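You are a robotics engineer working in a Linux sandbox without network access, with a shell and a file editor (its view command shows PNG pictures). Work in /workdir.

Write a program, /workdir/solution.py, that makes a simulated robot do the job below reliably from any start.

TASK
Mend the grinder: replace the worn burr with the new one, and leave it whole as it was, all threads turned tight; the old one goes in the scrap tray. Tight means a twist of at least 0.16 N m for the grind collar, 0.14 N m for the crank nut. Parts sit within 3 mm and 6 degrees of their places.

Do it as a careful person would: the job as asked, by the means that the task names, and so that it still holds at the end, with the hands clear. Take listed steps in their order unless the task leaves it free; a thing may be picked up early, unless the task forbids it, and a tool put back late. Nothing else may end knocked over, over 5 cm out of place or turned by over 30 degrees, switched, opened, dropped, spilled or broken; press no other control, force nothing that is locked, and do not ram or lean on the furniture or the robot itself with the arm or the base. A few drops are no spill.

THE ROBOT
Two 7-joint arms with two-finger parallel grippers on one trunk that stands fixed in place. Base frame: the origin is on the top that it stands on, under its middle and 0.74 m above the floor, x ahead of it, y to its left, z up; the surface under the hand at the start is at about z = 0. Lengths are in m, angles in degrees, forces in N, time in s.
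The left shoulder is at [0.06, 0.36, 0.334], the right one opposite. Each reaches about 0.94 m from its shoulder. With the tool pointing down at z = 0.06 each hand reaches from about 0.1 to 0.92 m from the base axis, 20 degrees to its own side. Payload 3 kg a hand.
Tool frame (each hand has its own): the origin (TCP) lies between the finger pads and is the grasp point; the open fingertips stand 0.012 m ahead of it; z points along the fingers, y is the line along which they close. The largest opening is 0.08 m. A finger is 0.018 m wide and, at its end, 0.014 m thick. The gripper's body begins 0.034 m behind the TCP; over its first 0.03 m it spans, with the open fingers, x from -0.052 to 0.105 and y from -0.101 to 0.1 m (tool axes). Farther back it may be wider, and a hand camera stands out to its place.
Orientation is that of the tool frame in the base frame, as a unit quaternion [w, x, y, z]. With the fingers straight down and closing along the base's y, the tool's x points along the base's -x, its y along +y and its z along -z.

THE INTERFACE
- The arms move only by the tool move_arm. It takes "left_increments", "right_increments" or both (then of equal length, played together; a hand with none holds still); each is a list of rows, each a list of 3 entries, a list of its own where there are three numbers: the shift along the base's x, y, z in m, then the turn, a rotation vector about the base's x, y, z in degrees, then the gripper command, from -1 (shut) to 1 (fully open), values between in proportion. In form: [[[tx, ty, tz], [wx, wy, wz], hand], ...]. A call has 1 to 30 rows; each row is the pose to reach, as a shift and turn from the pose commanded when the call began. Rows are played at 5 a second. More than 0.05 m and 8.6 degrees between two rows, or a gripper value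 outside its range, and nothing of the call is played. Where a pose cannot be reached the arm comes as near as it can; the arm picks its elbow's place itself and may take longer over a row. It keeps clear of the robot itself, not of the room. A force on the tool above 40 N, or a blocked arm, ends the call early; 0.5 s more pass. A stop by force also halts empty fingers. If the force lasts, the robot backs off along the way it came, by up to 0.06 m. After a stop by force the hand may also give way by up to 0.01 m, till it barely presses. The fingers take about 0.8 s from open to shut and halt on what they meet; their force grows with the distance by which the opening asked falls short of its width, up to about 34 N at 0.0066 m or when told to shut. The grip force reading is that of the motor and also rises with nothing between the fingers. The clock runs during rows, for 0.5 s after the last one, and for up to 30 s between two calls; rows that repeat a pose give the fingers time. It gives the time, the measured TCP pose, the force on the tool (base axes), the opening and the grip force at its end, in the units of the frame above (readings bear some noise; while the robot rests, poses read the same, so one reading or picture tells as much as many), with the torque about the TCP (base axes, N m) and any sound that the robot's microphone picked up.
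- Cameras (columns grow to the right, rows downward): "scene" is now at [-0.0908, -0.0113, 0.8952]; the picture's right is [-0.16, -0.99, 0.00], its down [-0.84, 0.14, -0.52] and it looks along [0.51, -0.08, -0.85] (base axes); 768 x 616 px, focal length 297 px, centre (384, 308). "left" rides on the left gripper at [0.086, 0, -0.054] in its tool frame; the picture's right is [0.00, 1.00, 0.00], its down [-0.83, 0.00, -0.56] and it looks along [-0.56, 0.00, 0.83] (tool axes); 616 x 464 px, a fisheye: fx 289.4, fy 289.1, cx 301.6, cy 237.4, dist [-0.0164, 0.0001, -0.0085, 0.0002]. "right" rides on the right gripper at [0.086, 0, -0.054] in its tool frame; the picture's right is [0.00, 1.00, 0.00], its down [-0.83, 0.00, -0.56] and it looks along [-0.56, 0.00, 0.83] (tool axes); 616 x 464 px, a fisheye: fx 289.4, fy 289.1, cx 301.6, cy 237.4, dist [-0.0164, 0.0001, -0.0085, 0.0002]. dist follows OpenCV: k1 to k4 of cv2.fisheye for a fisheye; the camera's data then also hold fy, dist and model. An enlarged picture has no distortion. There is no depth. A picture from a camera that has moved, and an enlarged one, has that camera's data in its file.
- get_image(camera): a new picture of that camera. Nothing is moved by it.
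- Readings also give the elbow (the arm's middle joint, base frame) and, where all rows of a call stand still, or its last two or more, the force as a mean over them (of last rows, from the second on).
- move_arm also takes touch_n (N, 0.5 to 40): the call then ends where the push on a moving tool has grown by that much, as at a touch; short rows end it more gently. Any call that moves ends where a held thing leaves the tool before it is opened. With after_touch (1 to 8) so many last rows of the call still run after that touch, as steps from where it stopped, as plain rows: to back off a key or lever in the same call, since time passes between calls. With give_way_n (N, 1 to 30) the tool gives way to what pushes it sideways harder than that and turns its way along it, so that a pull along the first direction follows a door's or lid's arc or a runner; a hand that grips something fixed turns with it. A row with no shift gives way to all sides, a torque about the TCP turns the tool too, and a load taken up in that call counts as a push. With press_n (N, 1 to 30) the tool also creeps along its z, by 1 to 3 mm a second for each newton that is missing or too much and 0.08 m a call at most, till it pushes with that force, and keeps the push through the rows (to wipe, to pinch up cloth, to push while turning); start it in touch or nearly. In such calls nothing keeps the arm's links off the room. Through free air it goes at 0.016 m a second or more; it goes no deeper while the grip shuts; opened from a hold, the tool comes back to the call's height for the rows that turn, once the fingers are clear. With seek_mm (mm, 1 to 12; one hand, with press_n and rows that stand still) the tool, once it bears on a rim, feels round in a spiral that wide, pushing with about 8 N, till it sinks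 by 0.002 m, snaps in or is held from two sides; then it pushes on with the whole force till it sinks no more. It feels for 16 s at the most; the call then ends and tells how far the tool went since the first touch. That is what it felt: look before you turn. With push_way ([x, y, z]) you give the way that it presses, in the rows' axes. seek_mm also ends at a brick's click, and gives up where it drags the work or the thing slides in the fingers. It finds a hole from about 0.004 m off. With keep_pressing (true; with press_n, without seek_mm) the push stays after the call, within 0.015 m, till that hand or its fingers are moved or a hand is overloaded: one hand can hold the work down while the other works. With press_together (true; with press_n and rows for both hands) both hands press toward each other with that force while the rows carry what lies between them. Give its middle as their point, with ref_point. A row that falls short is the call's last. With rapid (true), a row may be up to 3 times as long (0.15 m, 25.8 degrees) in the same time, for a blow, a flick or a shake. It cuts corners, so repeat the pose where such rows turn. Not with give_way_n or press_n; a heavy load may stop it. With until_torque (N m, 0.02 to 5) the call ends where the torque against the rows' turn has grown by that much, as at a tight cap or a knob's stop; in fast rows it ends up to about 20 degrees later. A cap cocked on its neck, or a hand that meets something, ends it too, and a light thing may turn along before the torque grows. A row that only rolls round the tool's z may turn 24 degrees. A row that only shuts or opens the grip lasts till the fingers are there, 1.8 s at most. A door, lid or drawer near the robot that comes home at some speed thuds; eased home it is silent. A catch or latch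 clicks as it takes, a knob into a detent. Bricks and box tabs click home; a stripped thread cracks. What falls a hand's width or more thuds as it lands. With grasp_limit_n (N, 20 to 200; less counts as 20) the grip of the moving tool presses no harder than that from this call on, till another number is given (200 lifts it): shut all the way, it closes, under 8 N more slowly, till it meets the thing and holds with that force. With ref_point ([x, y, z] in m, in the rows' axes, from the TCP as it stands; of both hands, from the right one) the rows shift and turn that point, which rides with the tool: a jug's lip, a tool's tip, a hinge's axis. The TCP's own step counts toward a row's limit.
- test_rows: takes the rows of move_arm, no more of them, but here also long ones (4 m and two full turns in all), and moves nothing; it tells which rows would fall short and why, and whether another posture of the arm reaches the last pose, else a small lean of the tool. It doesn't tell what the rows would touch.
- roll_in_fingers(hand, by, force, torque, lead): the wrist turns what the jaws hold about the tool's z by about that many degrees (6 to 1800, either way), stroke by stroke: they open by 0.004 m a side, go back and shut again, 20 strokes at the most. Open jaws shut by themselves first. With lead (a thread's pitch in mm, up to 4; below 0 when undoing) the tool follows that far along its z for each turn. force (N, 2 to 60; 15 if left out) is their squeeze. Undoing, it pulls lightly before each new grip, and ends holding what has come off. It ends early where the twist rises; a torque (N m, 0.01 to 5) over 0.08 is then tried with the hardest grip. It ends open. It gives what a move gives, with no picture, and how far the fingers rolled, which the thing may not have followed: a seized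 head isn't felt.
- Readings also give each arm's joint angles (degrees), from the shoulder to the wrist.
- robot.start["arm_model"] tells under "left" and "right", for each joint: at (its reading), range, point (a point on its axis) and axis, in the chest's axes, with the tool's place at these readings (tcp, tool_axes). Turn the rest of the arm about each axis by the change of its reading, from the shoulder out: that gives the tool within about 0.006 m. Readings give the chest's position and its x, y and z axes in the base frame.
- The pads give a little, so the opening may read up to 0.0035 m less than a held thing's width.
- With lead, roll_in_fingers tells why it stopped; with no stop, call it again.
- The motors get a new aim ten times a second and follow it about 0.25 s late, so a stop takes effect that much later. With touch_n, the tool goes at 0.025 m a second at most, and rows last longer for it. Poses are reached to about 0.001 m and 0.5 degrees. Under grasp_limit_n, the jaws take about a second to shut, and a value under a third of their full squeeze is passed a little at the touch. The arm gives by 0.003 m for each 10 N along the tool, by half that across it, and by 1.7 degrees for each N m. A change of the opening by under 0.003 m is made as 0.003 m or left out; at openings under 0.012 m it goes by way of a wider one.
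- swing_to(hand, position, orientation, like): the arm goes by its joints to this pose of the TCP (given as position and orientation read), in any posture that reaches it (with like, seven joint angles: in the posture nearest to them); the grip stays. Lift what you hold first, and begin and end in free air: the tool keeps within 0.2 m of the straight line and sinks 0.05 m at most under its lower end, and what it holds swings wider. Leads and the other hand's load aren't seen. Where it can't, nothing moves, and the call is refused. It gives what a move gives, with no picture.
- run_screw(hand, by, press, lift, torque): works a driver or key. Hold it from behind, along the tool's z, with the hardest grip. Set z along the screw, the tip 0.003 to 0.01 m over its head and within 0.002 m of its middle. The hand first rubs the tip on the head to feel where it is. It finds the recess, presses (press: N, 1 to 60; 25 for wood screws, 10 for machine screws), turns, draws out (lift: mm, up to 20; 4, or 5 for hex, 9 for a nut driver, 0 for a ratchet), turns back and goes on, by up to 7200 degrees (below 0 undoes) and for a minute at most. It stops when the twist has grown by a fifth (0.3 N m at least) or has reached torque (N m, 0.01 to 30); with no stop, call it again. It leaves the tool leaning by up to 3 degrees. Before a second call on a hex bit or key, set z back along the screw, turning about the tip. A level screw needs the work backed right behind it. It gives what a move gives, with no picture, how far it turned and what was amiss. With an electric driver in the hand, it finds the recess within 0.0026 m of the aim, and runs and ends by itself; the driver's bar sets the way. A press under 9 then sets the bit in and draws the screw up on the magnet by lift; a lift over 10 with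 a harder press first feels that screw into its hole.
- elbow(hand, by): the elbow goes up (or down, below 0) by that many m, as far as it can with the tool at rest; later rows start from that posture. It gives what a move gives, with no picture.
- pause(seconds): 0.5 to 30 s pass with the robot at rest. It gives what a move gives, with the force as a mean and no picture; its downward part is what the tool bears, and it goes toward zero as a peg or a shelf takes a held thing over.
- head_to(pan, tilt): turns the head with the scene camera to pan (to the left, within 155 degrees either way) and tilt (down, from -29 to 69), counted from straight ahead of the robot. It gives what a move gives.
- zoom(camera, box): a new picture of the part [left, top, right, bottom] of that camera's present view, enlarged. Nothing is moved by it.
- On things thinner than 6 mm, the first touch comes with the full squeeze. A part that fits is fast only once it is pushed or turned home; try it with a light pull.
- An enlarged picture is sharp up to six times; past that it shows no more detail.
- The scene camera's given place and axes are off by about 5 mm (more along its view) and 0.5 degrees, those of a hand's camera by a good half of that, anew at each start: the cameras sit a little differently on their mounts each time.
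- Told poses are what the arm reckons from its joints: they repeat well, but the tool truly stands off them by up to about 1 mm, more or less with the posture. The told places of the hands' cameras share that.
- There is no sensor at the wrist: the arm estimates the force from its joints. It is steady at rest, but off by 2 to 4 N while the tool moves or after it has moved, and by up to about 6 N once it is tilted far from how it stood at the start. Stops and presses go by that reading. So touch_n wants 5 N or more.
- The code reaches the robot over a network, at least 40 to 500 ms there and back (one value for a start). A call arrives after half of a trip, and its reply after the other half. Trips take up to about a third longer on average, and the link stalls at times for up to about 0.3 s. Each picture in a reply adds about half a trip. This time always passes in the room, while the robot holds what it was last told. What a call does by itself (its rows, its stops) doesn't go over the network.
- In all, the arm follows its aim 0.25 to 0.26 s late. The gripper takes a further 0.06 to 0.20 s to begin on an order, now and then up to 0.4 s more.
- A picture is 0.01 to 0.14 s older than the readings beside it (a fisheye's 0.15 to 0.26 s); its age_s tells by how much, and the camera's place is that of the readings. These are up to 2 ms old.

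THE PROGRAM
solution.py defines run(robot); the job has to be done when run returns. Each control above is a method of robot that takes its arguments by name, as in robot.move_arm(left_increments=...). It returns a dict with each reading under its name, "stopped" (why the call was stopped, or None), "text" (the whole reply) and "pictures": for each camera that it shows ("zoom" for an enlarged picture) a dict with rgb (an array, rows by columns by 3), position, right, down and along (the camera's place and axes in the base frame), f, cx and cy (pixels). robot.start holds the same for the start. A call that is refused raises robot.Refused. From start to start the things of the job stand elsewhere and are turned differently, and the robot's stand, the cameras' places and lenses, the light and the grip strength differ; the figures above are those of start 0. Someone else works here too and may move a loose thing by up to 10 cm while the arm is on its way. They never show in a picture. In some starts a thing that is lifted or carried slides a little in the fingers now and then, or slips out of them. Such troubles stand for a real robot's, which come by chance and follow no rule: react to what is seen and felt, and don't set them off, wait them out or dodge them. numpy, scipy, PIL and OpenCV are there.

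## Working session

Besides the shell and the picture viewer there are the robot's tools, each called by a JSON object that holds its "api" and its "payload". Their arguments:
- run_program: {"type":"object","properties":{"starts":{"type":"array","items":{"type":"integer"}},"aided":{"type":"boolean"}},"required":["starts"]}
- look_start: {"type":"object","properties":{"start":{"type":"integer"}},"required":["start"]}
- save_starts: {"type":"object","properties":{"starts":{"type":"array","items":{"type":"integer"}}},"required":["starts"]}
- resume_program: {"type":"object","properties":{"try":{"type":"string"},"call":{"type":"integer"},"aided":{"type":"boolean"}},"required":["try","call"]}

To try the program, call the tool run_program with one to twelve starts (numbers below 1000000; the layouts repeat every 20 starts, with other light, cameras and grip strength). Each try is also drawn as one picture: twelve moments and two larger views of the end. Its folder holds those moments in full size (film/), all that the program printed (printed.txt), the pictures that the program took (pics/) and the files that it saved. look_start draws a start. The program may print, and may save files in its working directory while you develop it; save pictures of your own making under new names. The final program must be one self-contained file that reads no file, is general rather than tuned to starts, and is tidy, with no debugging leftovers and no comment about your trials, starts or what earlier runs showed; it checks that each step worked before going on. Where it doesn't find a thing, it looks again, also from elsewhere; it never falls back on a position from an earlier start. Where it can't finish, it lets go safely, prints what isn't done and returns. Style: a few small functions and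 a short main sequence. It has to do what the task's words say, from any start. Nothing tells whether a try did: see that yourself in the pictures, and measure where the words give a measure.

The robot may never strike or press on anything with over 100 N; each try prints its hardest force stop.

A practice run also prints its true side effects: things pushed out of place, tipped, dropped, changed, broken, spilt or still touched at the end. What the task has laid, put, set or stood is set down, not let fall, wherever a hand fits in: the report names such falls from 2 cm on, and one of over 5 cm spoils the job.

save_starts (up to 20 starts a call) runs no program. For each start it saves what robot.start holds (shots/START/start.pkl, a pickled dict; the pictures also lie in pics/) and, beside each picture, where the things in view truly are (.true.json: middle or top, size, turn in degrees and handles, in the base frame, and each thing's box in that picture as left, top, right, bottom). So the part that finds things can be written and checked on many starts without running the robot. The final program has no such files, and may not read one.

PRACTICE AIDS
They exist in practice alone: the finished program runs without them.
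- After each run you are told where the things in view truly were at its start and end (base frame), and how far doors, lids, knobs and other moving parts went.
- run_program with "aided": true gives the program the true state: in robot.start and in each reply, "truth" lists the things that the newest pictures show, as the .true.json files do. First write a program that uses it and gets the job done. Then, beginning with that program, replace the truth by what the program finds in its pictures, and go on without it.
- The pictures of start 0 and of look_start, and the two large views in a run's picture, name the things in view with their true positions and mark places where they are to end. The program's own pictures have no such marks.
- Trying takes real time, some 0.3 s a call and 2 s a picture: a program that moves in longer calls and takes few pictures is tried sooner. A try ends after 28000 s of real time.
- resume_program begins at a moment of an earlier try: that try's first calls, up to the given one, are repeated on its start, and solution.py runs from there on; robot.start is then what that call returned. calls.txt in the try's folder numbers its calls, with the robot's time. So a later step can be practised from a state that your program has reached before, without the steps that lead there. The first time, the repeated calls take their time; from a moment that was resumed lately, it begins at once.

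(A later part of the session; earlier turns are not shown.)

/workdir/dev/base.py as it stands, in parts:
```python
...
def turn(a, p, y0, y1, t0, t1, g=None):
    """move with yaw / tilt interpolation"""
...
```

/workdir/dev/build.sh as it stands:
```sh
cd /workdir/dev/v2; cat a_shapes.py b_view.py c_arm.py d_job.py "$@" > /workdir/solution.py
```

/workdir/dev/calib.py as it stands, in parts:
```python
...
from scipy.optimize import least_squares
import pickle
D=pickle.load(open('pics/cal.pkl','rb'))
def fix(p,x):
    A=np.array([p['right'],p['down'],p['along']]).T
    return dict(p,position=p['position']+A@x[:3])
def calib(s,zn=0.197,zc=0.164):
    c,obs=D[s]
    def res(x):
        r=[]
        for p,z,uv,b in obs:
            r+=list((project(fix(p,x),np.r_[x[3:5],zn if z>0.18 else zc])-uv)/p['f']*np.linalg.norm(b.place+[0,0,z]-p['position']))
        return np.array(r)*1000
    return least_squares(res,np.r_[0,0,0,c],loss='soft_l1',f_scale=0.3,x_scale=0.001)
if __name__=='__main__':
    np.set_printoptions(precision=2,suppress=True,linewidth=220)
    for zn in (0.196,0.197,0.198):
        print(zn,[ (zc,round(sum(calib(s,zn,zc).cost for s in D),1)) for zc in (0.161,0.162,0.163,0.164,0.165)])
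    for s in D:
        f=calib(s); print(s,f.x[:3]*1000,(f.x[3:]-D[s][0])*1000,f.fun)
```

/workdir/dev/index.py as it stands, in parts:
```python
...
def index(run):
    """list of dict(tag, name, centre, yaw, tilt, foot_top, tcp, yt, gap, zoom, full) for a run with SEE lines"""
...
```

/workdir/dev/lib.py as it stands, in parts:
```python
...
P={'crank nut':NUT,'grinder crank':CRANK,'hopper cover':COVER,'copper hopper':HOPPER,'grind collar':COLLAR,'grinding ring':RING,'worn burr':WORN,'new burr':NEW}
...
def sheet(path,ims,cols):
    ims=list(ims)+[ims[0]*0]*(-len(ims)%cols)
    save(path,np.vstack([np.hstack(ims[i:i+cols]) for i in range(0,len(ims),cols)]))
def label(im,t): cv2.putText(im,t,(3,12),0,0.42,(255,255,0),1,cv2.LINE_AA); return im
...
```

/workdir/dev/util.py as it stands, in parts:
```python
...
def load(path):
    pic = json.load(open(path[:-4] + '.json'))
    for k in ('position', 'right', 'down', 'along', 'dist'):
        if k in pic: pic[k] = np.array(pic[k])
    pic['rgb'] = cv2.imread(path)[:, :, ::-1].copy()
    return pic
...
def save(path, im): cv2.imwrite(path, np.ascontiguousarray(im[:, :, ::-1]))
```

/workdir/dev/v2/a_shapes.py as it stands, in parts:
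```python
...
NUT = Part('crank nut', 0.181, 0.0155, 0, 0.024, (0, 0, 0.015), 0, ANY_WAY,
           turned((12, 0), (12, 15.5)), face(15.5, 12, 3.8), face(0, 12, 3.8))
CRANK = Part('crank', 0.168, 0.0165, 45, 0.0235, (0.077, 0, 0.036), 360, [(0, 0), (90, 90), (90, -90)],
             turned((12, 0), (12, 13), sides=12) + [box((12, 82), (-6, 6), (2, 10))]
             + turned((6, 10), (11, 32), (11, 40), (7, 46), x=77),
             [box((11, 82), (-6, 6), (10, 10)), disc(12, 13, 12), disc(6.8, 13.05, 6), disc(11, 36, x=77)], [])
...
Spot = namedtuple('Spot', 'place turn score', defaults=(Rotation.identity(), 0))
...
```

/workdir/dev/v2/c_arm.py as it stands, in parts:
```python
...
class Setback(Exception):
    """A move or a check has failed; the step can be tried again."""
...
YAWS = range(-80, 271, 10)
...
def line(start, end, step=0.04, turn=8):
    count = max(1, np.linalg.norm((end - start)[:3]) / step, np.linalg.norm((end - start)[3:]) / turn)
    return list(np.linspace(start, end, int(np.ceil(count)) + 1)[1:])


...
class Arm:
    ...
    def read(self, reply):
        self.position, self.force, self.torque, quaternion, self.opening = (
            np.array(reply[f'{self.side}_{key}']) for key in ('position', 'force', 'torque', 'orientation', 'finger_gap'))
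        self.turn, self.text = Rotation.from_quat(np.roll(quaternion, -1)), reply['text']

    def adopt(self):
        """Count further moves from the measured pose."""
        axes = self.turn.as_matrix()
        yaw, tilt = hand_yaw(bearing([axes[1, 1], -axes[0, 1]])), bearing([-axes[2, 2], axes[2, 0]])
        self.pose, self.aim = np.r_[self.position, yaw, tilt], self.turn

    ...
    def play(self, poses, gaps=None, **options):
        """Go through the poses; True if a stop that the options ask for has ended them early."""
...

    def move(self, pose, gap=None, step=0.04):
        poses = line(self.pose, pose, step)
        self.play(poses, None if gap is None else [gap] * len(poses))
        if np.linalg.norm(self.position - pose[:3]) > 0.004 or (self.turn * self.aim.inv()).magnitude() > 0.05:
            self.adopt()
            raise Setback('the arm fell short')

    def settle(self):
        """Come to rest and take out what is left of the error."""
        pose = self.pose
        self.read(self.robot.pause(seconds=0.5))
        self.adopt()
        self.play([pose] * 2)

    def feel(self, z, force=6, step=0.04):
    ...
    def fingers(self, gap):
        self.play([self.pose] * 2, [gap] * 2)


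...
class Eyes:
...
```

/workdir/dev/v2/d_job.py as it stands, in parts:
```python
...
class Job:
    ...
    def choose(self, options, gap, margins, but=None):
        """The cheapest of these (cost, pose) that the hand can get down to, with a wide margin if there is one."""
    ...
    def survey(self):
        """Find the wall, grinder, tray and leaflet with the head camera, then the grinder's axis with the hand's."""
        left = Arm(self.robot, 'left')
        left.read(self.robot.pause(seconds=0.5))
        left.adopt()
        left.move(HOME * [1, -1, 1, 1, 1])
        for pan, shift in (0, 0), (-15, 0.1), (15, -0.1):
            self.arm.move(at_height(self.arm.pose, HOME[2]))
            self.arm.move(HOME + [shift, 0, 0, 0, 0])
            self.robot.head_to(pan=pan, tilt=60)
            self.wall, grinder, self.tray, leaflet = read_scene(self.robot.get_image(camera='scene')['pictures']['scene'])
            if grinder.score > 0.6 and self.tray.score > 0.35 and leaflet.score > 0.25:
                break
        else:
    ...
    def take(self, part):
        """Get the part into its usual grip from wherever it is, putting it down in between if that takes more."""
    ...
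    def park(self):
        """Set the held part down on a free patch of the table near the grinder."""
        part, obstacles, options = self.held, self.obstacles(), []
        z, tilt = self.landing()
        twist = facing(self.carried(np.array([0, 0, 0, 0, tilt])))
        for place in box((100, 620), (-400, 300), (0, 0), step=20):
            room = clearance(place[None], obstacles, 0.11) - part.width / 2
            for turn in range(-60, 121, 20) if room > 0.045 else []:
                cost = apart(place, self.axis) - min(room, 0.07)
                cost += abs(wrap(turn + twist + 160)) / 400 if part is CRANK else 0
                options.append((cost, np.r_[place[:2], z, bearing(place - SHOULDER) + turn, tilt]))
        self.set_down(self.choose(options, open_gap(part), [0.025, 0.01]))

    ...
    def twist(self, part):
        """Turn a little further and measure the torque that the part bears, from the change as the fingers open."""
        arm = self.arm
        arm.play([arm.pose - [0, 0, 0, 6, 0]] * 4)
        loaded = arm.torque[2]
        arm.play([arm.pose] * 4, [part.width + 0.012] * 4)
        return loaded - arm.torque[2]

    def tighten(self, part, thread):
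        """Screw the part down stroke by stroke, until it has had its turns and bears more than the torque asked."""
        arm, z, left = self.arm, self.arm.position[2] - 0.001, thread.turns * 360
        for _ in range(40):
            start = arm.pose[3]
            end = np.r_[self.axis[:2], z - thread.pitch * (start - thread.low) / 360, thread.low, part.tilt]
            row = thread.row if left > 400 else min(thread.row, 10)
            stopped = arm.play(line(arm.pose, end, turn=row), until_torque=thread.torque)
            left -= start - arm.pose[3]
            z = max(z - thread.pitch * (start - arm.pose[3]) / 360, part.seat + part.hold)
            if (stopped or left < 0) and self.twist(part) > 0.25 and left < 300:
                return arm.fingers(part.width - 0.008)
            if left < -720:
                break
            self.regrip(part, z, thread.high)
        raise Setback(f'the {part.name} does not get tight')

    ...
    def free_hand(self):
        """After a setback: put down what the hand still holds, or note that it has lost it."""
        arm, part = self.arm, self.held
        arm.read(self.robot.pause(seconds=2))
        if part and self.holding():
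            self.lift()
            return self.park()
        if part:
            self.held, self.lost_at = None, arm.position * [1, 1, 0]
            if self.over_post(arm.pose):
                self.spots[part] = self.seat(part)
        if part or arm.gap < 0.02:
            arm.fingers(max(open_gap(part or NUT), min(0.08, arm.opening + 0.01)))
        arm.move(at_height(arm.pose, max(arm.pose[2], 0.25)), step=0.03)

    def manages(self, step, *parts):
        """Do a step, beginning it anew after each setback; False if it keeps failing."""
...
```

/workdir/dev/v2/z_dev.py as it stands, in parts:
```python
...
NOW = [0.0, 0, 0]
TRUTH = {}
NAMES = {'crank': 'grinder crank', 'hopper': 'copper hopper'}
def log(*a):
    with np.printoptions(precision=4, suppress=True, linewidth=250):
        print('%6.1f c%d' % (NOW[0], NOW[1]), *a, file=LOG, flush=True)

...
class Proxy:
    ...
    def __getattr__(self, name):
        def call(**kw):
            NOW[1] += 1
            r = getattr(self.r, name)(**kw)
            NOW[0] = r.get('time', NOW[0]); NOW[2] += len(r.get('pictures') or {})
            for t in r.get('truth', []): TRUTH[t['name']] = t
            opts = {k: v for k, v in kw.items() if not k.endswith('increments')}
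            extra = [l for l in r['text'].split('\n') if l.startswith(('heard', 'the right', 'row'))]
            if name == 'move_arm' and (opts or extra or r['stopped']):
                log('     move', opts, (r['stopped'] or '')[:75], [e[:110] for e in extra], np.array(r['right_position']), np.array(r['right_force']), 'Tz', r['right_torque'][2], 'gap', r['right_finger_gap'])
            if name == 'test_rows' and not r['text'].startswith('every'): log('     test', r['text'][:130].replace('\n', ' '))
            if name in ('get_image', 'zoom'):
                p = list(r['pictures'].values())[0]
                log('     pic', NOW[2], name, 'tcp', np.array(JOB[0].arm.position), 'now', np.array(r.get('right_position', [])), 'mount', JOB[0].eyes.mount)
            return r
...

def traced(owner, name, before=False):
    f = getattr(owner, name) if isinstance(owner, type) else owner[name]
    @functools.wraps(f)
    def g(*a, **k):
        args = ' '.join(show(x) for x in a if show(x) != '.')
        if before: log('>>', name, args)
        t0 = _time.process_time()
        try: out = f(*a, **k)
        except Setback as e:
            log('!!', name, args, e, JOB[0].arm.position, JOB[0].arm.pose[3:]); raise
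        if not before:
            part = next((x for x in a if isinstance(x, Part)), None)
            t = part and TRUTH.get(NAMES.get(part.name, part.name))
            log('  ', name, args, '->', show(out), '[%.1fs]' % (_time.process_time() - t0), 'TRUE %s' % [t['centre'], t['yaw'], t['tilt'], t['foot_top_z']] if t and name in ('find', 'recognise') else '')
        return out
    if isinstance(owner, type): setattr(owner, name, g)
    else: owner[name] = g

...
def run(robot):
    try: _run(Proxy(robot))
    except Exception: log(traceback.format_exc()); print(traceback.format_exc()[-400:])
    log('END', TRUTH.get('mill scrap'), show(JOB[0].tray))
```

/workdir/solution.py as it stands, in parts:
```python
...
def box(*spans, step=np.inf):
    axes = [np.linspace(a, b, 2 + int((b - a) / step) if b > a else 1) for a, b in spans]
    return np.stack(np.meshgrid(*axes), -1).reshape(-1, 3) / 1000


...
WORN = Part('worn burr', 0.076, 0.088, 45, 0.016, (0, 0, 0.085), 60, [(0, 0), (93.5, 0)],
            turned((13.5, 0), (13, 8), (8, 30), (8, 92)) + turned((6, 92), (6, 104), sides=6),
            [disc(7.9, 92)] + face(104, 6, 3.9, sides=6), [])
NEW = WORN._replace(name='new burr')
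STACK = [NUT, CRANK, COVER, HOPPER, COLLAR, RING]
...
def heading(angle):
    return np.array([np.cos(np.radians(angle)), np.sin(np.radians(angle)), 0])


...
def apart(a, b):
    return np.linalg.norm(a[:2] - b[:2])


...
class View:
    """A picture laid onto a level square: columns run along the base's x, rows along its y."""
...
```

```bash
cd /workdir; python - <<'E'
p='dev/v2/c_arm.py'; s=open(p).read()
a=s.index('    def move(self'); b=s.index('    def settle')
s=s[:a]+'''    def move(self, pose, gap=None, step=0.04):
        for _ in range(3):
            poses = line(self.pose, pose, step)
            self.play(poses, None if gap is None else [gap] * len(poses))
            if np.linalg.norm(self.position - pose[:3]) < 0.004 and (self.turn * self.aim.inv()).magnitude() < 0.05:
                return
            self.rest()
        raise Setback('the arm fell short')

    def rest(self, seconds=0.5):
        self.read(self.robot.pause(seconds=seconds))
        self.adopt()

'''+s[b:]
s=s.replace('''        pose = self.pose
        self.read(self.robot.pause(seconds=0.5))
        self.adopt()
        self.play''','''        pose = self.pose
        self.rest()
        self.play''')
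open(p,'w').write(s)
p='dev/v2/d_job.py'; s=open(p).read()
s=s.replace('''        left.read(self.robot.pause(seconds=0.5))
        left.adopt()
''','''        left.rest()
''').replace("        arm.read(self.robot.pause(seconds=2))\n","        arm.rest(2)\n")
s=s.replace("if room > 0.045 else []","if room > 0.035 else []").replace("min(room, 0.07)","min(room, 0.06)")
s=s.replace("self.twist(part) > 0.25","self.twist(part) > 0.2")
open(p,'w').write(s)
p='dev/v2/z_dev.py'; s=open(p).read()
s=s.replace("            opts = {k","            if 'right_elbow' in r: ELBOW.append(r['right_elbow'] + r['right_joint angles'])\n            opts = {k")
s=s.replace("TRUTH = {}\n","TRUTH = {}\nELBOW = []\n")
s=s.replace("'now', np.array(r.get('right_position', [])), ","")
s=s.replace("    log('END'","    np.save('elbow.npy', np.array(ELBOW)); log('elbow lowest', min(ELBOW, key=lambda e: e[2]))\n    log('END'")
s=s.replace("            t = part and","            if name in ('find', 'recognise'): keep(name, part, a, out)\n            t = part and")
s=s.replace("def traced(owner","""import pickle
KEPT = []
_picture = Eyes.picture
def picture(self, centre, half):
    p = _picture(self, centre, half); LAST[0] = {k: v for k, v in p.items() if k != 'rgb'}; LAST[0]['n'] = NOW[2]
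    return p
Eyes.picture = picture
LAST = [None]
def keep(name, part, a, out):
    plain = lambda x: (x.place, x.turn.as_quat(), x.score) if isinstance(x, Spot) else x
    KEPT.append(dict(kind=name, part=part.name, args=[plain(x) for x in a[2:]], out=plain(out), pic=LAST[0], call=NOW[1], truth=TRUTH.get(NAMES.get(part.name, part.name))))
    pickle.dump(KEPT, open('kept.pkl', 'wb'))
_strays = View.strays
def strays(self, known, wall):
    out = _strays(self, known, wall)
    KEPT.append(dict(kind='strays', known=known, wall=wall, out=out, pic=LAST[0], call=NOW[1], corner=self.corner, truth=dict(TRUTH)))
    log('   strays', [np.round(p[:2] * 1000).tolist() for p in out][:12])
    return out
View.strays = strays

def traced(owner""")
open(p,'w').write(s)
E
cat > dev/v2/z_drop.py <<'E'


# ================================================================ dev only: let go of parts in mid-air to practise the recovery
RNG = np.random.default_rng()
def fumble(job, goal):
    arm = job.arm
    route = job.route(goal)
    poses = [p for leg in zip([arm.pose] + route, route) for p in line(*leg)]
    far = [i for i, p in enumerate(poses) if apart(p, job.axis) > 0.06] or [len(poses) - 1]
    n = far[int(RNG.integers(0, max(1, len(far) * 2 // 3)))]
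    some = poses[:n + 3]
    arm.play(some, [0] * (n + 1) + [0.08] * (len(some) - n - 1))
    arm.fingers(0.08); arm.fingers(0)
    log('FUMBLE', job.held.name, arm.position)
    raise Setback('fumbled')

def _run(robot):
    job = Job(robot)
    job.manages(job.survey); job.manages(job.locate, NEW)
    for part in STACK + [WORN, NEW]:
        state = [True]
        def step(part):
            if state[0]:
                job.take(part); state[0] = False
                place = job.axis + 0.18 * heading(RNG.uniform(0, 360))
                fumble(job, job.choose([(0, np.r_[p[:2], 0.12, y, part.tilt]) for p in place + box((-50, 50), (-50, 50), (0, 0), step=50) for y in YAWS[::2]], 0.03, [0.02]))
            (job.scrap if part is WORN else job.remove)(part)
        ok = False
        for attempt in range(3):
            job.upset = attempt > 0
            try:
                if attempt or job.held: job.free_hand()
                step(part); ok = True; break
            except (Setback, robot.Refused) as e: log('SETBACK', e)
        robot.get_image(camera='scene')
        t = TRUTH.get(NAMES.get(part.name, part.name))
        log('RESULT', part.name, ok, t and (t['centre'], t['tilt']))
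        print(part.name[-6:], ok, t and t['tilt'], end='; ')
E
sh dev/build.sh z_dev.py z_drop.py; python -c "import ast;ast.parse(open('solution.py').read())"; ls runs/022_start40/pics | head -20
```

```text
000_left.json
000_left.png
000_right.json
000_right.png
000_scene.json
000_scene.png
007_scene.json
007_scene.png
013_right.json
013_right.png
014_zoom.json
014_zoom.png
020_right.json
020_right.png
021_zoom.json
021_zoom.png
026_right.json
026_right.png
028_zoom.json
028_zoom.png
```

{"api": "run_program", "payload": {"starts": [44,45,46,47,48,49,50,51], "aided": true}}

```text
start 44: the program ran to its end; ended at 881 s after 792 calls; force stops 0; side effects: none; picture: runs/023_start44/film.png
truly, at the start (base frame, m): new burr middle [0.411, -0.182, 0.052], turned 151.0 degrees; hopper cover middle [0.37, 0.05, 0.155], turned -90.0 degrees; grinder crank middle [0.37, 0.012, 0.188], turned -90.0 degrees; grind collar middle [0.37, 0.05, 0.101], turned -90.0 degrees; copper hopper middle [0.37, 0.05, 0.131], turned -90.0 degrees; crank nut middle [0.37, 0.05, 0.189], turned -90.0 degrees; worn burr middle [0.37, 0.05, 0.128], turned -90.0 degrees; mill scrap top [0.314, 0.265, 0.004], turned -90.0 degrees; scrap tray middle [0.314, 0.265, 0.018], turned -90.0 degrees; leaflet middle [0.609, -0.265, 0.133], turned -98.0 degrees
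truly, at the end (base frame, m): new burr middle [0.411, -0.182, 0.052], turned 151.0 degrees; grinding ring middle [0.118, 0.145, 0.015], turned -52.0 degrees; hopper cover middle [0.544, 0.048, 0.01], turned 37.0 degrees; grinder crank middle [0.56, 0.125, 0.021], turned -140.0 degrees; grind collar middle [0.084, 0.19, 0.028], turned -66.0 degrees; copper hopper middle [0.312, -0.185, 0.027], turned -102.0 degrees; crank nut middle [0.334, -0.022, 0.008], turned -49.0 degrees; worn burr middle [0.37, 0.05, 0.128], turned -90.0 degrees; mill scrap top [0.312, 0.266, 0.004], turned -91.0 degrees; scrap tray middle [0.312, 0.266, 0.018], turned -91.0 degrees
nk nut True 0; crank False 2;  cover True 0; hopper True 63; collar False 90; g ring False 0; n burr False 0; w burr False 0;

start 45: the program ran to its end; ended at 1464 s after 1301 calls; force stops 0; side effects: mill burr worn is still touched; mill hopper was dropped, not set down; mill burr worn was dropped, not set down; mill ring was dropped, not set down; picture: runs/023_start45/film.png
truly, at the start (base frame, m): new burr middle [0.406, -0.209, 0.052], turned 168.0 degrees; hopper cover middle [0.37, -0.1, 0.155], turned -90.0 degrees; grinder crank middle [0.37, -0.138, 0.188], turned -90.0 degrees; grind collar middle [0.37, -0.1, 0.101], turned -90.0 degrees; copper hopper middle [0.37, -0.1, 0.131], turned -90.0 degrees; crank nut middle [0.37, -0.1, 0.189], turned -90.0 degrees; mill scrap top [0.448, 0.116, 0.004], turned -80.0 degrees; leaflet middle [0.651, -0.429, 0.133], turned -94.0 degrees
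truly, at the end (base frame, m): new burr middle [0.338, -0.318, 0.01], turned 162.0 degrees; grinding ring middle [0.408, -0.381, 0.015], turned 53.0 degrees; hopper cover middle [0.217, 0.047, 0.01], turned -160.0 degrees; grinder crank middle [0.499, -0.137, 0.021], turned -131.0 degrees; grind collar middle [-0.079, -0.157, 0.017], turned 8.0 degrees; copper hopper middle [0.524, -0.031, 0.021], turned -160.0 degrees; crank nut middle [0.785, -0.207, 0.008], turned 80.0 degrees; worn burr middle [0.435, -0.248, 0.229], turned 140.0 degrees; mill scrap top [0.448, 0.116, 0.004], turned -80.0 degrees; leaflet middle [0.651, -0.429, 0.133], turned -94.0 degrees
nk nut False 180; crank True 2;  cover True 0; hopper False 0; collar False 180; g ring True 0; n burr False 94; w burr False 94;

start 46: the program ran to its end; ended at 866 s after 741 calls; force stops 0; side effects: mill burr was dropped, not set down; mill hopper was dropped, not set down; mill ring was dropped, not set down; picture: runs/023_start46/film.png
truly, at the start (base frame, m): new burr middle [0.117, -0.19, 0.052], turned -101.0 degrees; hopper cover middle [0.32, -0.05, 0.155], turned -90.0 degrees; grinder crank middle [0.32, -0.088, 0.188], turned -90.0 degrees; grind collar middle [0.32, -0.05, 0.101], turned -90.0 degrees; copper hopper middle [0.32, -0.05, 0.131], turned -90.0 degrees; crank nut middle [0.32, -0.05, 0.189], turned -90.0 degrees; worn burr middle [0.32, -0.05, 0.128], turned -90.0 degrees; mill scrap top [0.365, 0.181, 0.004], turned -118.0 degrees; leaflet middle [0.535, -0.283, 0.133], turned -99.0 degrees; scrap tray middle [0.365, 0.181, 0.018], turned -118.0 degrees
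truly, at the end (base frame, m): new burr middle [0.303, -0.272, 0.01], turned -78.0 degrees; grinding ring middle [0.369, -0.284, 0.015], turned -106.0 degrees; hopper cover middle [0.106, 0.099, 0.029], turned -68.0 degrees; grinder crank middle [0.394, 0.035, 0.013], turned 97.0 degrees; grind collar middle [0.581, 0.144, 0.017], turned -84.0 degrees; copper hopper middle [0.601, 0.009, 0.021], turned -92.0 degrees; crank nut middle [0.525, 0.068, 0.008], turned 31.0 degrees; worn burr middle [0.364, 0.182, 0.056], turned -136.0 degrees; mill scrap top [0.365, 0.181, 0.004], turned -118.0 degrees; leaflet middle [0.535, -0.283, 0.133], turned -99.0 degrees
nk nut True 0; crank False 79;  cover False 90; hopper True 0; collar True 0; g ring True 0; n burr True 0; w burr False 94;

start 47: the program ran to its end; ended at 881 s after 715 calls; force stops 0; side effects: mill burr worn was dropped, not set down; picture: runs/023_start47/film.png
truly, at the start (base frame, m): new burr middle [0.275, 0.019, 0.052], turned -39.0 degrees; hopper cover middle [0.32, -0.05, 0.155], turned -90.0 degrees; grinder crank middle [0.32, -0.088, 0.188], turned -90.0 degrees; grind collar middle [0.32, -0.05, 0.101], turned -90.0 degrees; copper hopper middle [0.32, -0.05, 0.131], turned -90.0 degrees; crank nut middle [0.32, -0.05, 0.189], turned -90.0 degrees; worn burr middle [0.32, -0.05, 0.128], turned -90.0 degrees; mill scrap top [0.355, 0.25, 0.004], turned -88.0 degrees; leaflet middle [0.496, -0.336, 0.133], turned -82.0 degrees
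truly, at the end (base frame, m): new burr middle [0.331, 0.086, 0.052], turned -65.0 degrees; grinding ring middle [0.158, 0.105, 0.015], turned -104.0 degrees; hopper cover middle [0.506, -0.01, 0.01], turned -10.0 degrees; grinder crank middle [0.227, -0.04, 0.013], turned -106.0 degrees; grind collar middle [0.167, 0.283, 0.028], turned -52.0 degrees; copper hopper middle [0.524, 0.085, 0.021], turned -119.0 degrees; crank nut middle [0.429, 0.085, 0.008], turned 160.0 degrees; worn burr middle [0.209, -0.333, 0.01], turned 1.0 degrees; mill scrap top [0.355, 0.25, 0.004], turned -88.0 degrees; scrap tray middle [0.355, 0.25, 0.018], turned -88.0 degrees
nk nut True 180; crank False 79;  cover True 0; hopper True 0; collar False 90; g ring True 0; n burr False 94; w burr True 0;

start 48: the program ran to its end; ended at 883 s after 605 calls; force stops 1, the hardest at 40 N; side effects: mill hopper was dropped, not set down; mill burr worn was dropped, not set down; mill ring was dropped, not set down; picture: runs/023_start48/film.png
truly, at the start (base frame, m): new burr middle [0.282, -0.133, 0.052], turned -174.0 degrees; hopper cover middle [0.42, -0.1, 0.155], turned -90.0 degrees; grinder crank middle [0.42, -0.138, 0.188], turned -90.0 degrees; grind collar middle [0.42, -0.1, 0.101], turned -90.0 degrees; copper hopper middle [0.42, -0.1, 0.131], turned -90.0 degrees; crank nut middle [0.42, -0.1, 0.189], turned -90.0 degrees; worn burr middle [0.42, -0.1, 0.128], turned -90.0 degrees; mill scrap top [0.543, 0.21, 0.004], turned -90.0 degrees; scrap tray middle [0.543, 0.21, 0.018], turned -90.0 degrees
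truly, at the end (base frame, m): new burr middle [0.295, -0.146, 0.052], turned 173.0 degrees; grinding ring middle [0.303, 0.08, 0.021], turned -92.0 degrees; hopper cover middle [0.234, 0.008, 0.01], turned -105.0 degrees; grinder crank middle [0.568, -0.086, 0.021], turned -110.0 degrees; grind collar middle [0.155, -0.571, 0.017], turned -74.0 degrees; copper hopper middle [0.427, 0.048, 0.021], turned -92.0 degrees; crank nut middle [0.375, 0.027, 0.008], turned 168.0 degrees; worn burr middle [0.417, -0.265, 0.01], turned -57.0 degrees; mill scrap top [0.543, 0.21, 0.004], turned -90.0 degrees; leaflet middle [0.632, -0.412, 0.133], turned -79.0 degrees
nk nut True 0; crank True 2;  cover True 0; hopper True 0; collar False 180; g ring False 90; n burr False 93; w burr False 0;

start 49: the program ran to its end; ended at 876 s after 718 calls; force stops 0; side effects: mill burr worn was dropped, not set down; mill ring was dropped, not set down; mill hopper was dropped, not set down; picture: runs/023_start49/film.png
truly, at the start (base frame, m): new burr middle [0.118, -0.193, 0.052], turned 59.0 degrees; hopper cover middle [0.37, -0.05, 0.155], turned -90.0 degrees; grinder crank middle [0.37, -0.088, 0.188], turned -90.0 degrees; grind collar middle [0.37, -0.05, 0.101], turned -90.0 degrees; copper hopper middle [0.37, -0.05, 0.131], turned -90.0 degrees; crank nut middle [0.37, -0.05, 0.189], turned -90.0 degrees; mill scrap top [0.505, 0.149, 0.004], turned -94.0 degrees; leaflet middle [0.564, -0.331, 0.133], turned -92.0 degrees; scrap tray middle [0.505, 0.149, 0.018], turned -94.0 degrees
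truly, at the end (base frame, m): 
nk nut True 0; crank False 80;  cover True 0; hopper False 0; collar True 0; g ring True 0; n burr False 0; w burr True 0;

start 50: the program ran to its end; ended at 912 s after 872 calls; force stops 0; side effects: mill burr worn was dropped, not set down; mill ring was dropped, not set down; mill hopper was dropped, not set down; mill burr was dropped, not set down; picture: runs/023_start50/film.png
truly, at the start (base frame, m): new burr middle [0.359, 0.065, 0.052], turned -89.0 degrees; hopper cover middle [0.27, 0.05, 0.155], turned -90.0 degrees; grinder crank middle [0.27, 0.012, 0.188], turned -90.0 degrees; grind collar middle [0.27, 0.05, 0.101], turned -90.0 degrees; copper hopper middle [0.27, 0.05, 0.131], turned -90.0 degrees; crank nut middle [0.27, 0.05, 0.189], turned -90.0 degrees; worn burr middle [0.27, 0.05, 0.128], turned -90.0 degrees; mill scrap top [0.371, 0.292, 0.004], turned -78.0 degrees; scrap tray middle [0.371, 0.292, 0.018], turned -78.0 degrees; leaflet middle [0.505, -0.241, 0.133], turned -76.0 degrees
truly, at the end (base frame, m): new burr middle [0.541, 0.169, 0.01], turned 142.0 degrees; grinding ring middle [0.273, -0.186, 0.015], turned -80.0 degrees; hopper cover middle [0.524, 0.067, 0.01], turned -76.0 degrees; grinder crank middle [0.467, 0.09, 0.013], turned -161.0 degrees; grind collar middle [0.289, -0.376, 0.029], turned 25.0 degrees; copper hopper middle [0.12, -0.126, 0.021], turned -160.0 degrees; crank nut middle [0.448, 0.126, 0.008], turned 7.0 degrees; worn burr middle [0.463, 0.151, 0.01], turned -82.0 degrees; mill scrap top [0.37, 0.297, 0.004], turned -76.0 degrees; scrap tray middle [0.37, 0.297, 0.018], turned -76.0 degrees
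nk nut True 0; crank False 79;  cover True 0; hopper True 0; collar False 180; g ring True 0; n burr False 94; w burr False 94;

start 51: the program ran to its end; ended at 1199 s after 998 calls; force stops 0; side effects: mill burr worn was dropped, not set down; mill ring was dropped, not set down; mill hopper was dropped, not set down; picture: runs/023_start51/film.png
truly, at the start (base frame, m): new burr middle [0.339, 0.004, 0.052], turned 167.0 degrees; hopper cover middle [0.27, -0.05, 0.155], turned -90.0 degrees; grinder crank middle [0.27, -0.088, 0.188], turned -90.0 degrees; grind collar middle [0.27, -0.05, 0.101], turned -90.0 degrees; copper hopper middle [0.27, -0.05, 0.131], turned -90.0 degrees; crank nut middle [0.27, -0.05, 0.189], turned -90.0 degrees; mill scrap top [0.322, 0.268, 0.004], turned -80.0 degrees; leaflet middle [0.54, -0.382, 0.133], turned -92.0 degrees
truly, at the end (base frame, m): new burr middle [0.34, 0.006, 0.052], turned 166.0 degrees; grinding ring middle [0.453, -0.002, 0.021], turned -126.0 degrees; hopper cover middle [0.505, 0.107, 0.01], turned -8.0 degrees; grinder crank middle [0.505, -0.07, 0.013], turned -120.0 degrees; grind collar middle [0.312, -0.303, 0.017], turned 67.0 degrees; copper hopper middle [0.119, 0.125, 0.021], turned -42.0 degrees; crank nut middle [0.431, 0.145, 0.008], turned -49.0 degrees; worn burr middle [0.196, -0.153, 0.01], turned 75.0 degrees; mill scrap top [0.322, 0.268, 0.004], turned -80.0 degrees; leaflet middle [0.54, -0.382, 0.133], turned -92.0 degrees; scrap tray middle [0.322, 0.268, 0.018], turned -80.0 degrees
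nk nut True 0; crank False 2;  cover True 0; hopper True 0; collar True 0; g ring False 90; n burr False 94; w burr False 0;
```

```bash
cd /workdir
for s in 44 45 46 47 48 49 50 51; do echo == $s; grep -E "FUMBLE|SETBACK|RESULT|Trace|Error|elbow" runs/023_start$s/log.txt | cut -c8- | sed 's/^c[0-9]* //; s/SETBACK/!/; s/FUMBLE.*//; s/the //g' | cut -c1-110 | tr '\n' ' ' | sed 's/RESULT \([^)]*)\)/=> \1\n/g'; echo; done; ls runs/023_start44 | head; ls runs/023_start44/pics | wc -l
```

```text
== 44
 ! fumbled ! stopped in row 2 (right hand): held thing left tool; commanded pose is now measured one => crank nut True ([0.236, -0.05, 0.008], 0)
  ! fumbled ! hand cannot get there ! hand cannot get there => crank False ([0.547, 0.138, 0.021], 2)
  ! fumbled => hopper cover True ([0.544, 0.048, 0.01], 0)
  ! fumbled => hopper True ([0.31, -0.186, 0.027], 63)
  ! fumbled ! stopped in row 10 (right hand): arm was blocked; commanded pose is now measured one ! hand cannot get there => grind collar False ([0.122, 0.092, 0.029], 90)
  ! fumbled ! arm fell short ! arm fell short => grinding ring False ([0.118, 0.145, 0.015], 0)
 ! arm fell short ! arm fell short ! arm fell short => worn burr False ([0.37, 0.05, 0.128], 0)
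 ! hand cannot get there ! arm fell short ! arm fell short => new burr False ([0.411, -0.182, 0.052], 0)
 elbow lowest [0.3121, -0.1519, 0.318, 31.1, 80.8, 35.3, 38.1, -42.6, 112.6, -6.7] 
== 45
 ! fumbled ! hand cannot get there ! hand cannot get there => crank nut False ([0.785, -0.207, 0.008], 180)
  ! fumbled => crank True ([0.499, -0.137, 0.021], 2)
  ! fumbled ! stopped in row 4 (right hand): held thing left tool; commanded pose is now measured one => hopper cover True ([0.217, 0.047, 0.01], 0)
  ! fumbled ! stopped in row 2 (right hand): held thing left tool; commanded pose is now measured one ! hopper cannot be stood up => hopper False ([0.524, -0.031, 0.021], 0)
  ! fumbled ! hand cannot get there ! hand cannot get there => grind collar False ([-0.079, -0.157, 0.017], 180)
  ! fumbled => grinding ring True ([0.408, -0.381, 0.015], 0)
  ! fumbled ! stopped in row 2 (right hand): held thing left tool; commanded pose is now measured one ! worn burr cannot be stood up => worn burr False ([0.449, -0.279, 0.01], 94)
  ! fumbled ! stopped in row 2 (right hand): held thing left tool; commanded pose is now measured one ! arm fell short => new burr False ([0.338, -0.318, 0.01], 94)
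 elbow lowest [0.3001, -0.1381, 0.3291, 39.6, 76.6, 12.5, 50.0, -54.5, 12.8, -133.2] 
== 46
! stopped in row 1 (right hand): held thing left tool; commanded pose is now measured one  ! fumbled => crank nut True ([0.525, 0.068, 0.008], 0)
  ! fumbled ! hand cannot get there ! hand cannot get there => crank False ([0.394, 0.035, 0.013], 79)
  ! fumbled ! hand cannot get there ! hand cannot get there => hopper cover False ([0.106, 0.099, 0.029], 90)
  ! fumbled => hopper True ([0.601, 0.009, 0.021], 0)
  ! fumbled => grind collar True ([0.581, 0.144, 0.017], 0)
  ! fumbled => grinding ring True ([0.368, -0.284, 0.015], 0)
 ! stopped in row 4 (right hand): held thing left tool; commanded pose is now measured one ! hand cannot get there => worn burr True ([0.364, 0.182, 0.056], 0)
  ! fumbled ! hand cannot get there ! hand cannot get there => new burr False ([0.303, -0.272, 0.01], 94)
 elbow lowest [0.227, -0.08, 0.3571, -111.3, -74.7, 138.7, 62.5, 2.4, 84.7, -53.1] 
== 47
 ! fumbled => crank nut True ([0.429, 0.085, 0.008], 180)
  ! fumbled ! hand cannot get there ! hand cannot get there => crank False ([0.22, -0.021, 0.013], 79)
  ! fumbled => hopper cover True ([0.506, -0.01, 0.01], 0)
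  ! fumbled => hopper True ([0.524, 0.085, 0.021], 0)
  ! fumbled ! hand cannot get there ! hand cannot get there => grind collar False ([0.167, 0.283, 0.028], 90)
 ! hand cannot get there => grinding ring True ([0.158, 0.105, 0.015], 0)
  ! fumbled ! hand cannot get there ! hand cannot get there => worn burr False ([0.209, -0.333, 0.01], 94)
  ! fumbled => new burr True ([0.331, 0.086, 0.052], 0)
 elbow lowest [0.147, -0.046, 0.3602, -92.0, -79.4, 113.1, 77.8, 42.7, 103.4, -43.2] 
== 48
 ! fumbled => crank nut True ([0.332, 0.048, 0.008], 0)
 ! hand cannot get there => crank True ([0.568, -0.086, 0.021], 2)
  ! fumbled => hopper cover True ([0.234, 0.008, 0.01], 0)
  ! fumbled => hopper True ([0.427, 0.048, 0.021], 0)
  ! fumbled ! grind collar is not to be found ! grind collar is not to be found => grind collar False ([0.155, -0.571, 0.017], 180)
  ! fumbled ! hand cannot get there ! hand cannot get there => grinding ring False ([0.303, 0.08, 0.021], 90)
 ! stopped in row 4 (right hand): held thing left tool; commanded pose is now measured one  ! fumbled ! stopped in row 15 (right hand): force on tool passed its limit at 40 N (readings are from after stop); comma => worn burr False ([0.417, -0.265, 0.01], 93)
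 ! hand met something over new burr ! hand met something over new burr  ! fumbled => new burr False ([0.295, -0.146, 0.052], 0)
 elbow lowest [0.33, -0.192, 0.4082, 27.9, 62.7, 15.2, 69.6, -34.5, 92.2, -18.3] 
== 49
 ! fumbled => crank nut True ([0.254, 0.084, 0.008], 0)
  ! fumbled ! hand cannot get there ! hand cannot get there => crank False ([0.341, -0.176, 0.047], 80)
  ! fumbled => hopper cover True ([0.139, 0.046, 0.01], 0)
  ! fumbled ! hand met something over hopper ! hand met something over hopper => hopper False ([0.37, -0.05, 0.227], 0)
  ! fumbled => grind collar True ([0.37, -0.05, 0.101], 0)
  ! fumbled => grinding ring True ([0.37, -0.05, 0.091], 0)
  ! fumbled ! hand cannot get there ! hand cannot get there => worn burr False ([0.37, -0.05, 0.128], 0)
  ! fumbled ! stopped in row 4 (right hand): held thing left tool; commanded pose is now measured one => new burr True ([0.118, -0.193, 0.052], 0)
 elbow lowest [0.2431, -0.091, 0.3592, 50.2, 72.0, 22.6, 50.8, -31.1, 130.6, -5.8] 
== 50
 ! fumbled => crank nut True ([0.447, 0.126, 0.008], 0)
  ! fumbled ! hand cannot get there ! hand cannot get there => crank False ([0.467, 0.09, 0.013], 79)
  ! fumbled => hopper cover True ([0.524, 0.067, 0.01], 0)
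  ! fumbled => hopper True ([0.12, -0.126, 0.021], 0)
  ! fumbled ! hand cannot get there ! hand cannot get there => grind collar False ([0.19, 0.143, 0.117], 180)
  ! fumbled => grinding ring True ([0.273, -0.186, 0.015], 0)
  ! fumbled ! hand cannot get there ! hand cannot get there => worn burr False ([0.468, 0.149, 0.01], 94)
  ! fumbled ! arm fell short ! hand cannot get there => new burr False ([0.541, 0.169, 0.01], 94)
 elbow lowest [0.339, -0.2009, 0.3939, 18.3, 69.6, 49.9, 86.5, -119.8, 23.4, -103.8] 
== 51
 ! fumbled => crank nut True ([0.447, 0.028, 0.008], 0)
  ! fumbled ! crank cannot be stood up ! crank cannot be stood up => crank False ([0.493, -0.021, 0.021], 2)
  ! fumbled => hopper cover True ([0.505, 0.107, 0.01], 0)
  ! fumbled => hopper True ([0.119, 0.125, 0.021], 0)
  ! fumbled => grind collar True ([0.312, -0.303, 0.017], 0)
  ! fumbled ! hand cannot get there ! hand cannot get there => grinding ring False ([0.453, -0.002, 0.021], 90)
  ! fumbled ! hand cannot get there ! hand cannot get there => worn burr False ([0.196, -0.153, 0.01], 94)
  ! fumbled ! hand cannot get there ! hand cannot get there => new burr False ([0.34, 0.006, 0.052], 0)
 elbow lowest [0.2152, -0.0802, 0.4012, 62.9, 63.6, -7.1, 54.0, -2.4, 106.8, -12.6] 
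calls.txt
elbow.npy
film
film.png
kept.pkl
log.txt
pics
printed.txt
solution.py
252
```

```bash
cd /workdir; cat >> dev/lib.py <<'E'
def kept(run):
    files=sorted((f for f in glob.glob(run+'/pics/*.png') if not os.path.basename(f).startswith('000')),key=lambda p:int(os.path.basename(p).split('_')[0]))
    out=pickle.load(open(run+'/kept.pkl','rb'))
    for k in out: k['file']=files[k['pic']['n']-1]; k['run']=run
    return out
def pic_of(k): return dict(k['pic'],rgb=cv2.imread(k['file'])[:,:,::-1].copy())
def spot_of(t): return Spot(t[0],Rotation.from_quat(t[1]),t[2])
PN={p.name:p for p in P.values()}
def lean_of(s): return np.degrees(np.arccos(np.clip(s.turn.apply([0,0,1])[2],-1,1)))
E
cat > dev/t14.py <<'E'
from lib import *
ims=[]; seen={}
for run in sorted(glob.glob('runs/023_*')):
    for k in kept(run):
        if k['kind']!='find' or not k['truth']: continue
        t=k['truth']; part=PN[k['part']]; c=np.array(t['centre']); o=spot_of(k['out'])
        if c[2]>0.06 or apart(o.place,c)>0.07: continue
        key=(part.name[-4:],round(t['tilt']/15))
        if seen.get(key,0)>=(2 if t['tilt']>10 else 1): continue
        seen[key]=seen.get(key,0)+1
        p=pic_of(k); half=0.065 if part in (CRANK,WORN,NEW) and (t['tilt']>10 or part is CRANK) else 0.02 if part in (NUT,WORN,NEW) else 0.042
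        v=View(p,c,half,half/150)
        ims.append((key,label(np.clip(v.rgb[:300,:300],0,255).astype(np.uint8).copy(),'%s %s t%d got%d %.2f'%(run[-2:],part.name[-6:],t['tilt'],lean_of(o),o.score))))
ims.sort(key=lambda x:x[0]); print(len(ims))
sheet('pics/m1.png',[x[1] for x in ims],6)
E
python dev/t14.py
```

```text
27
```

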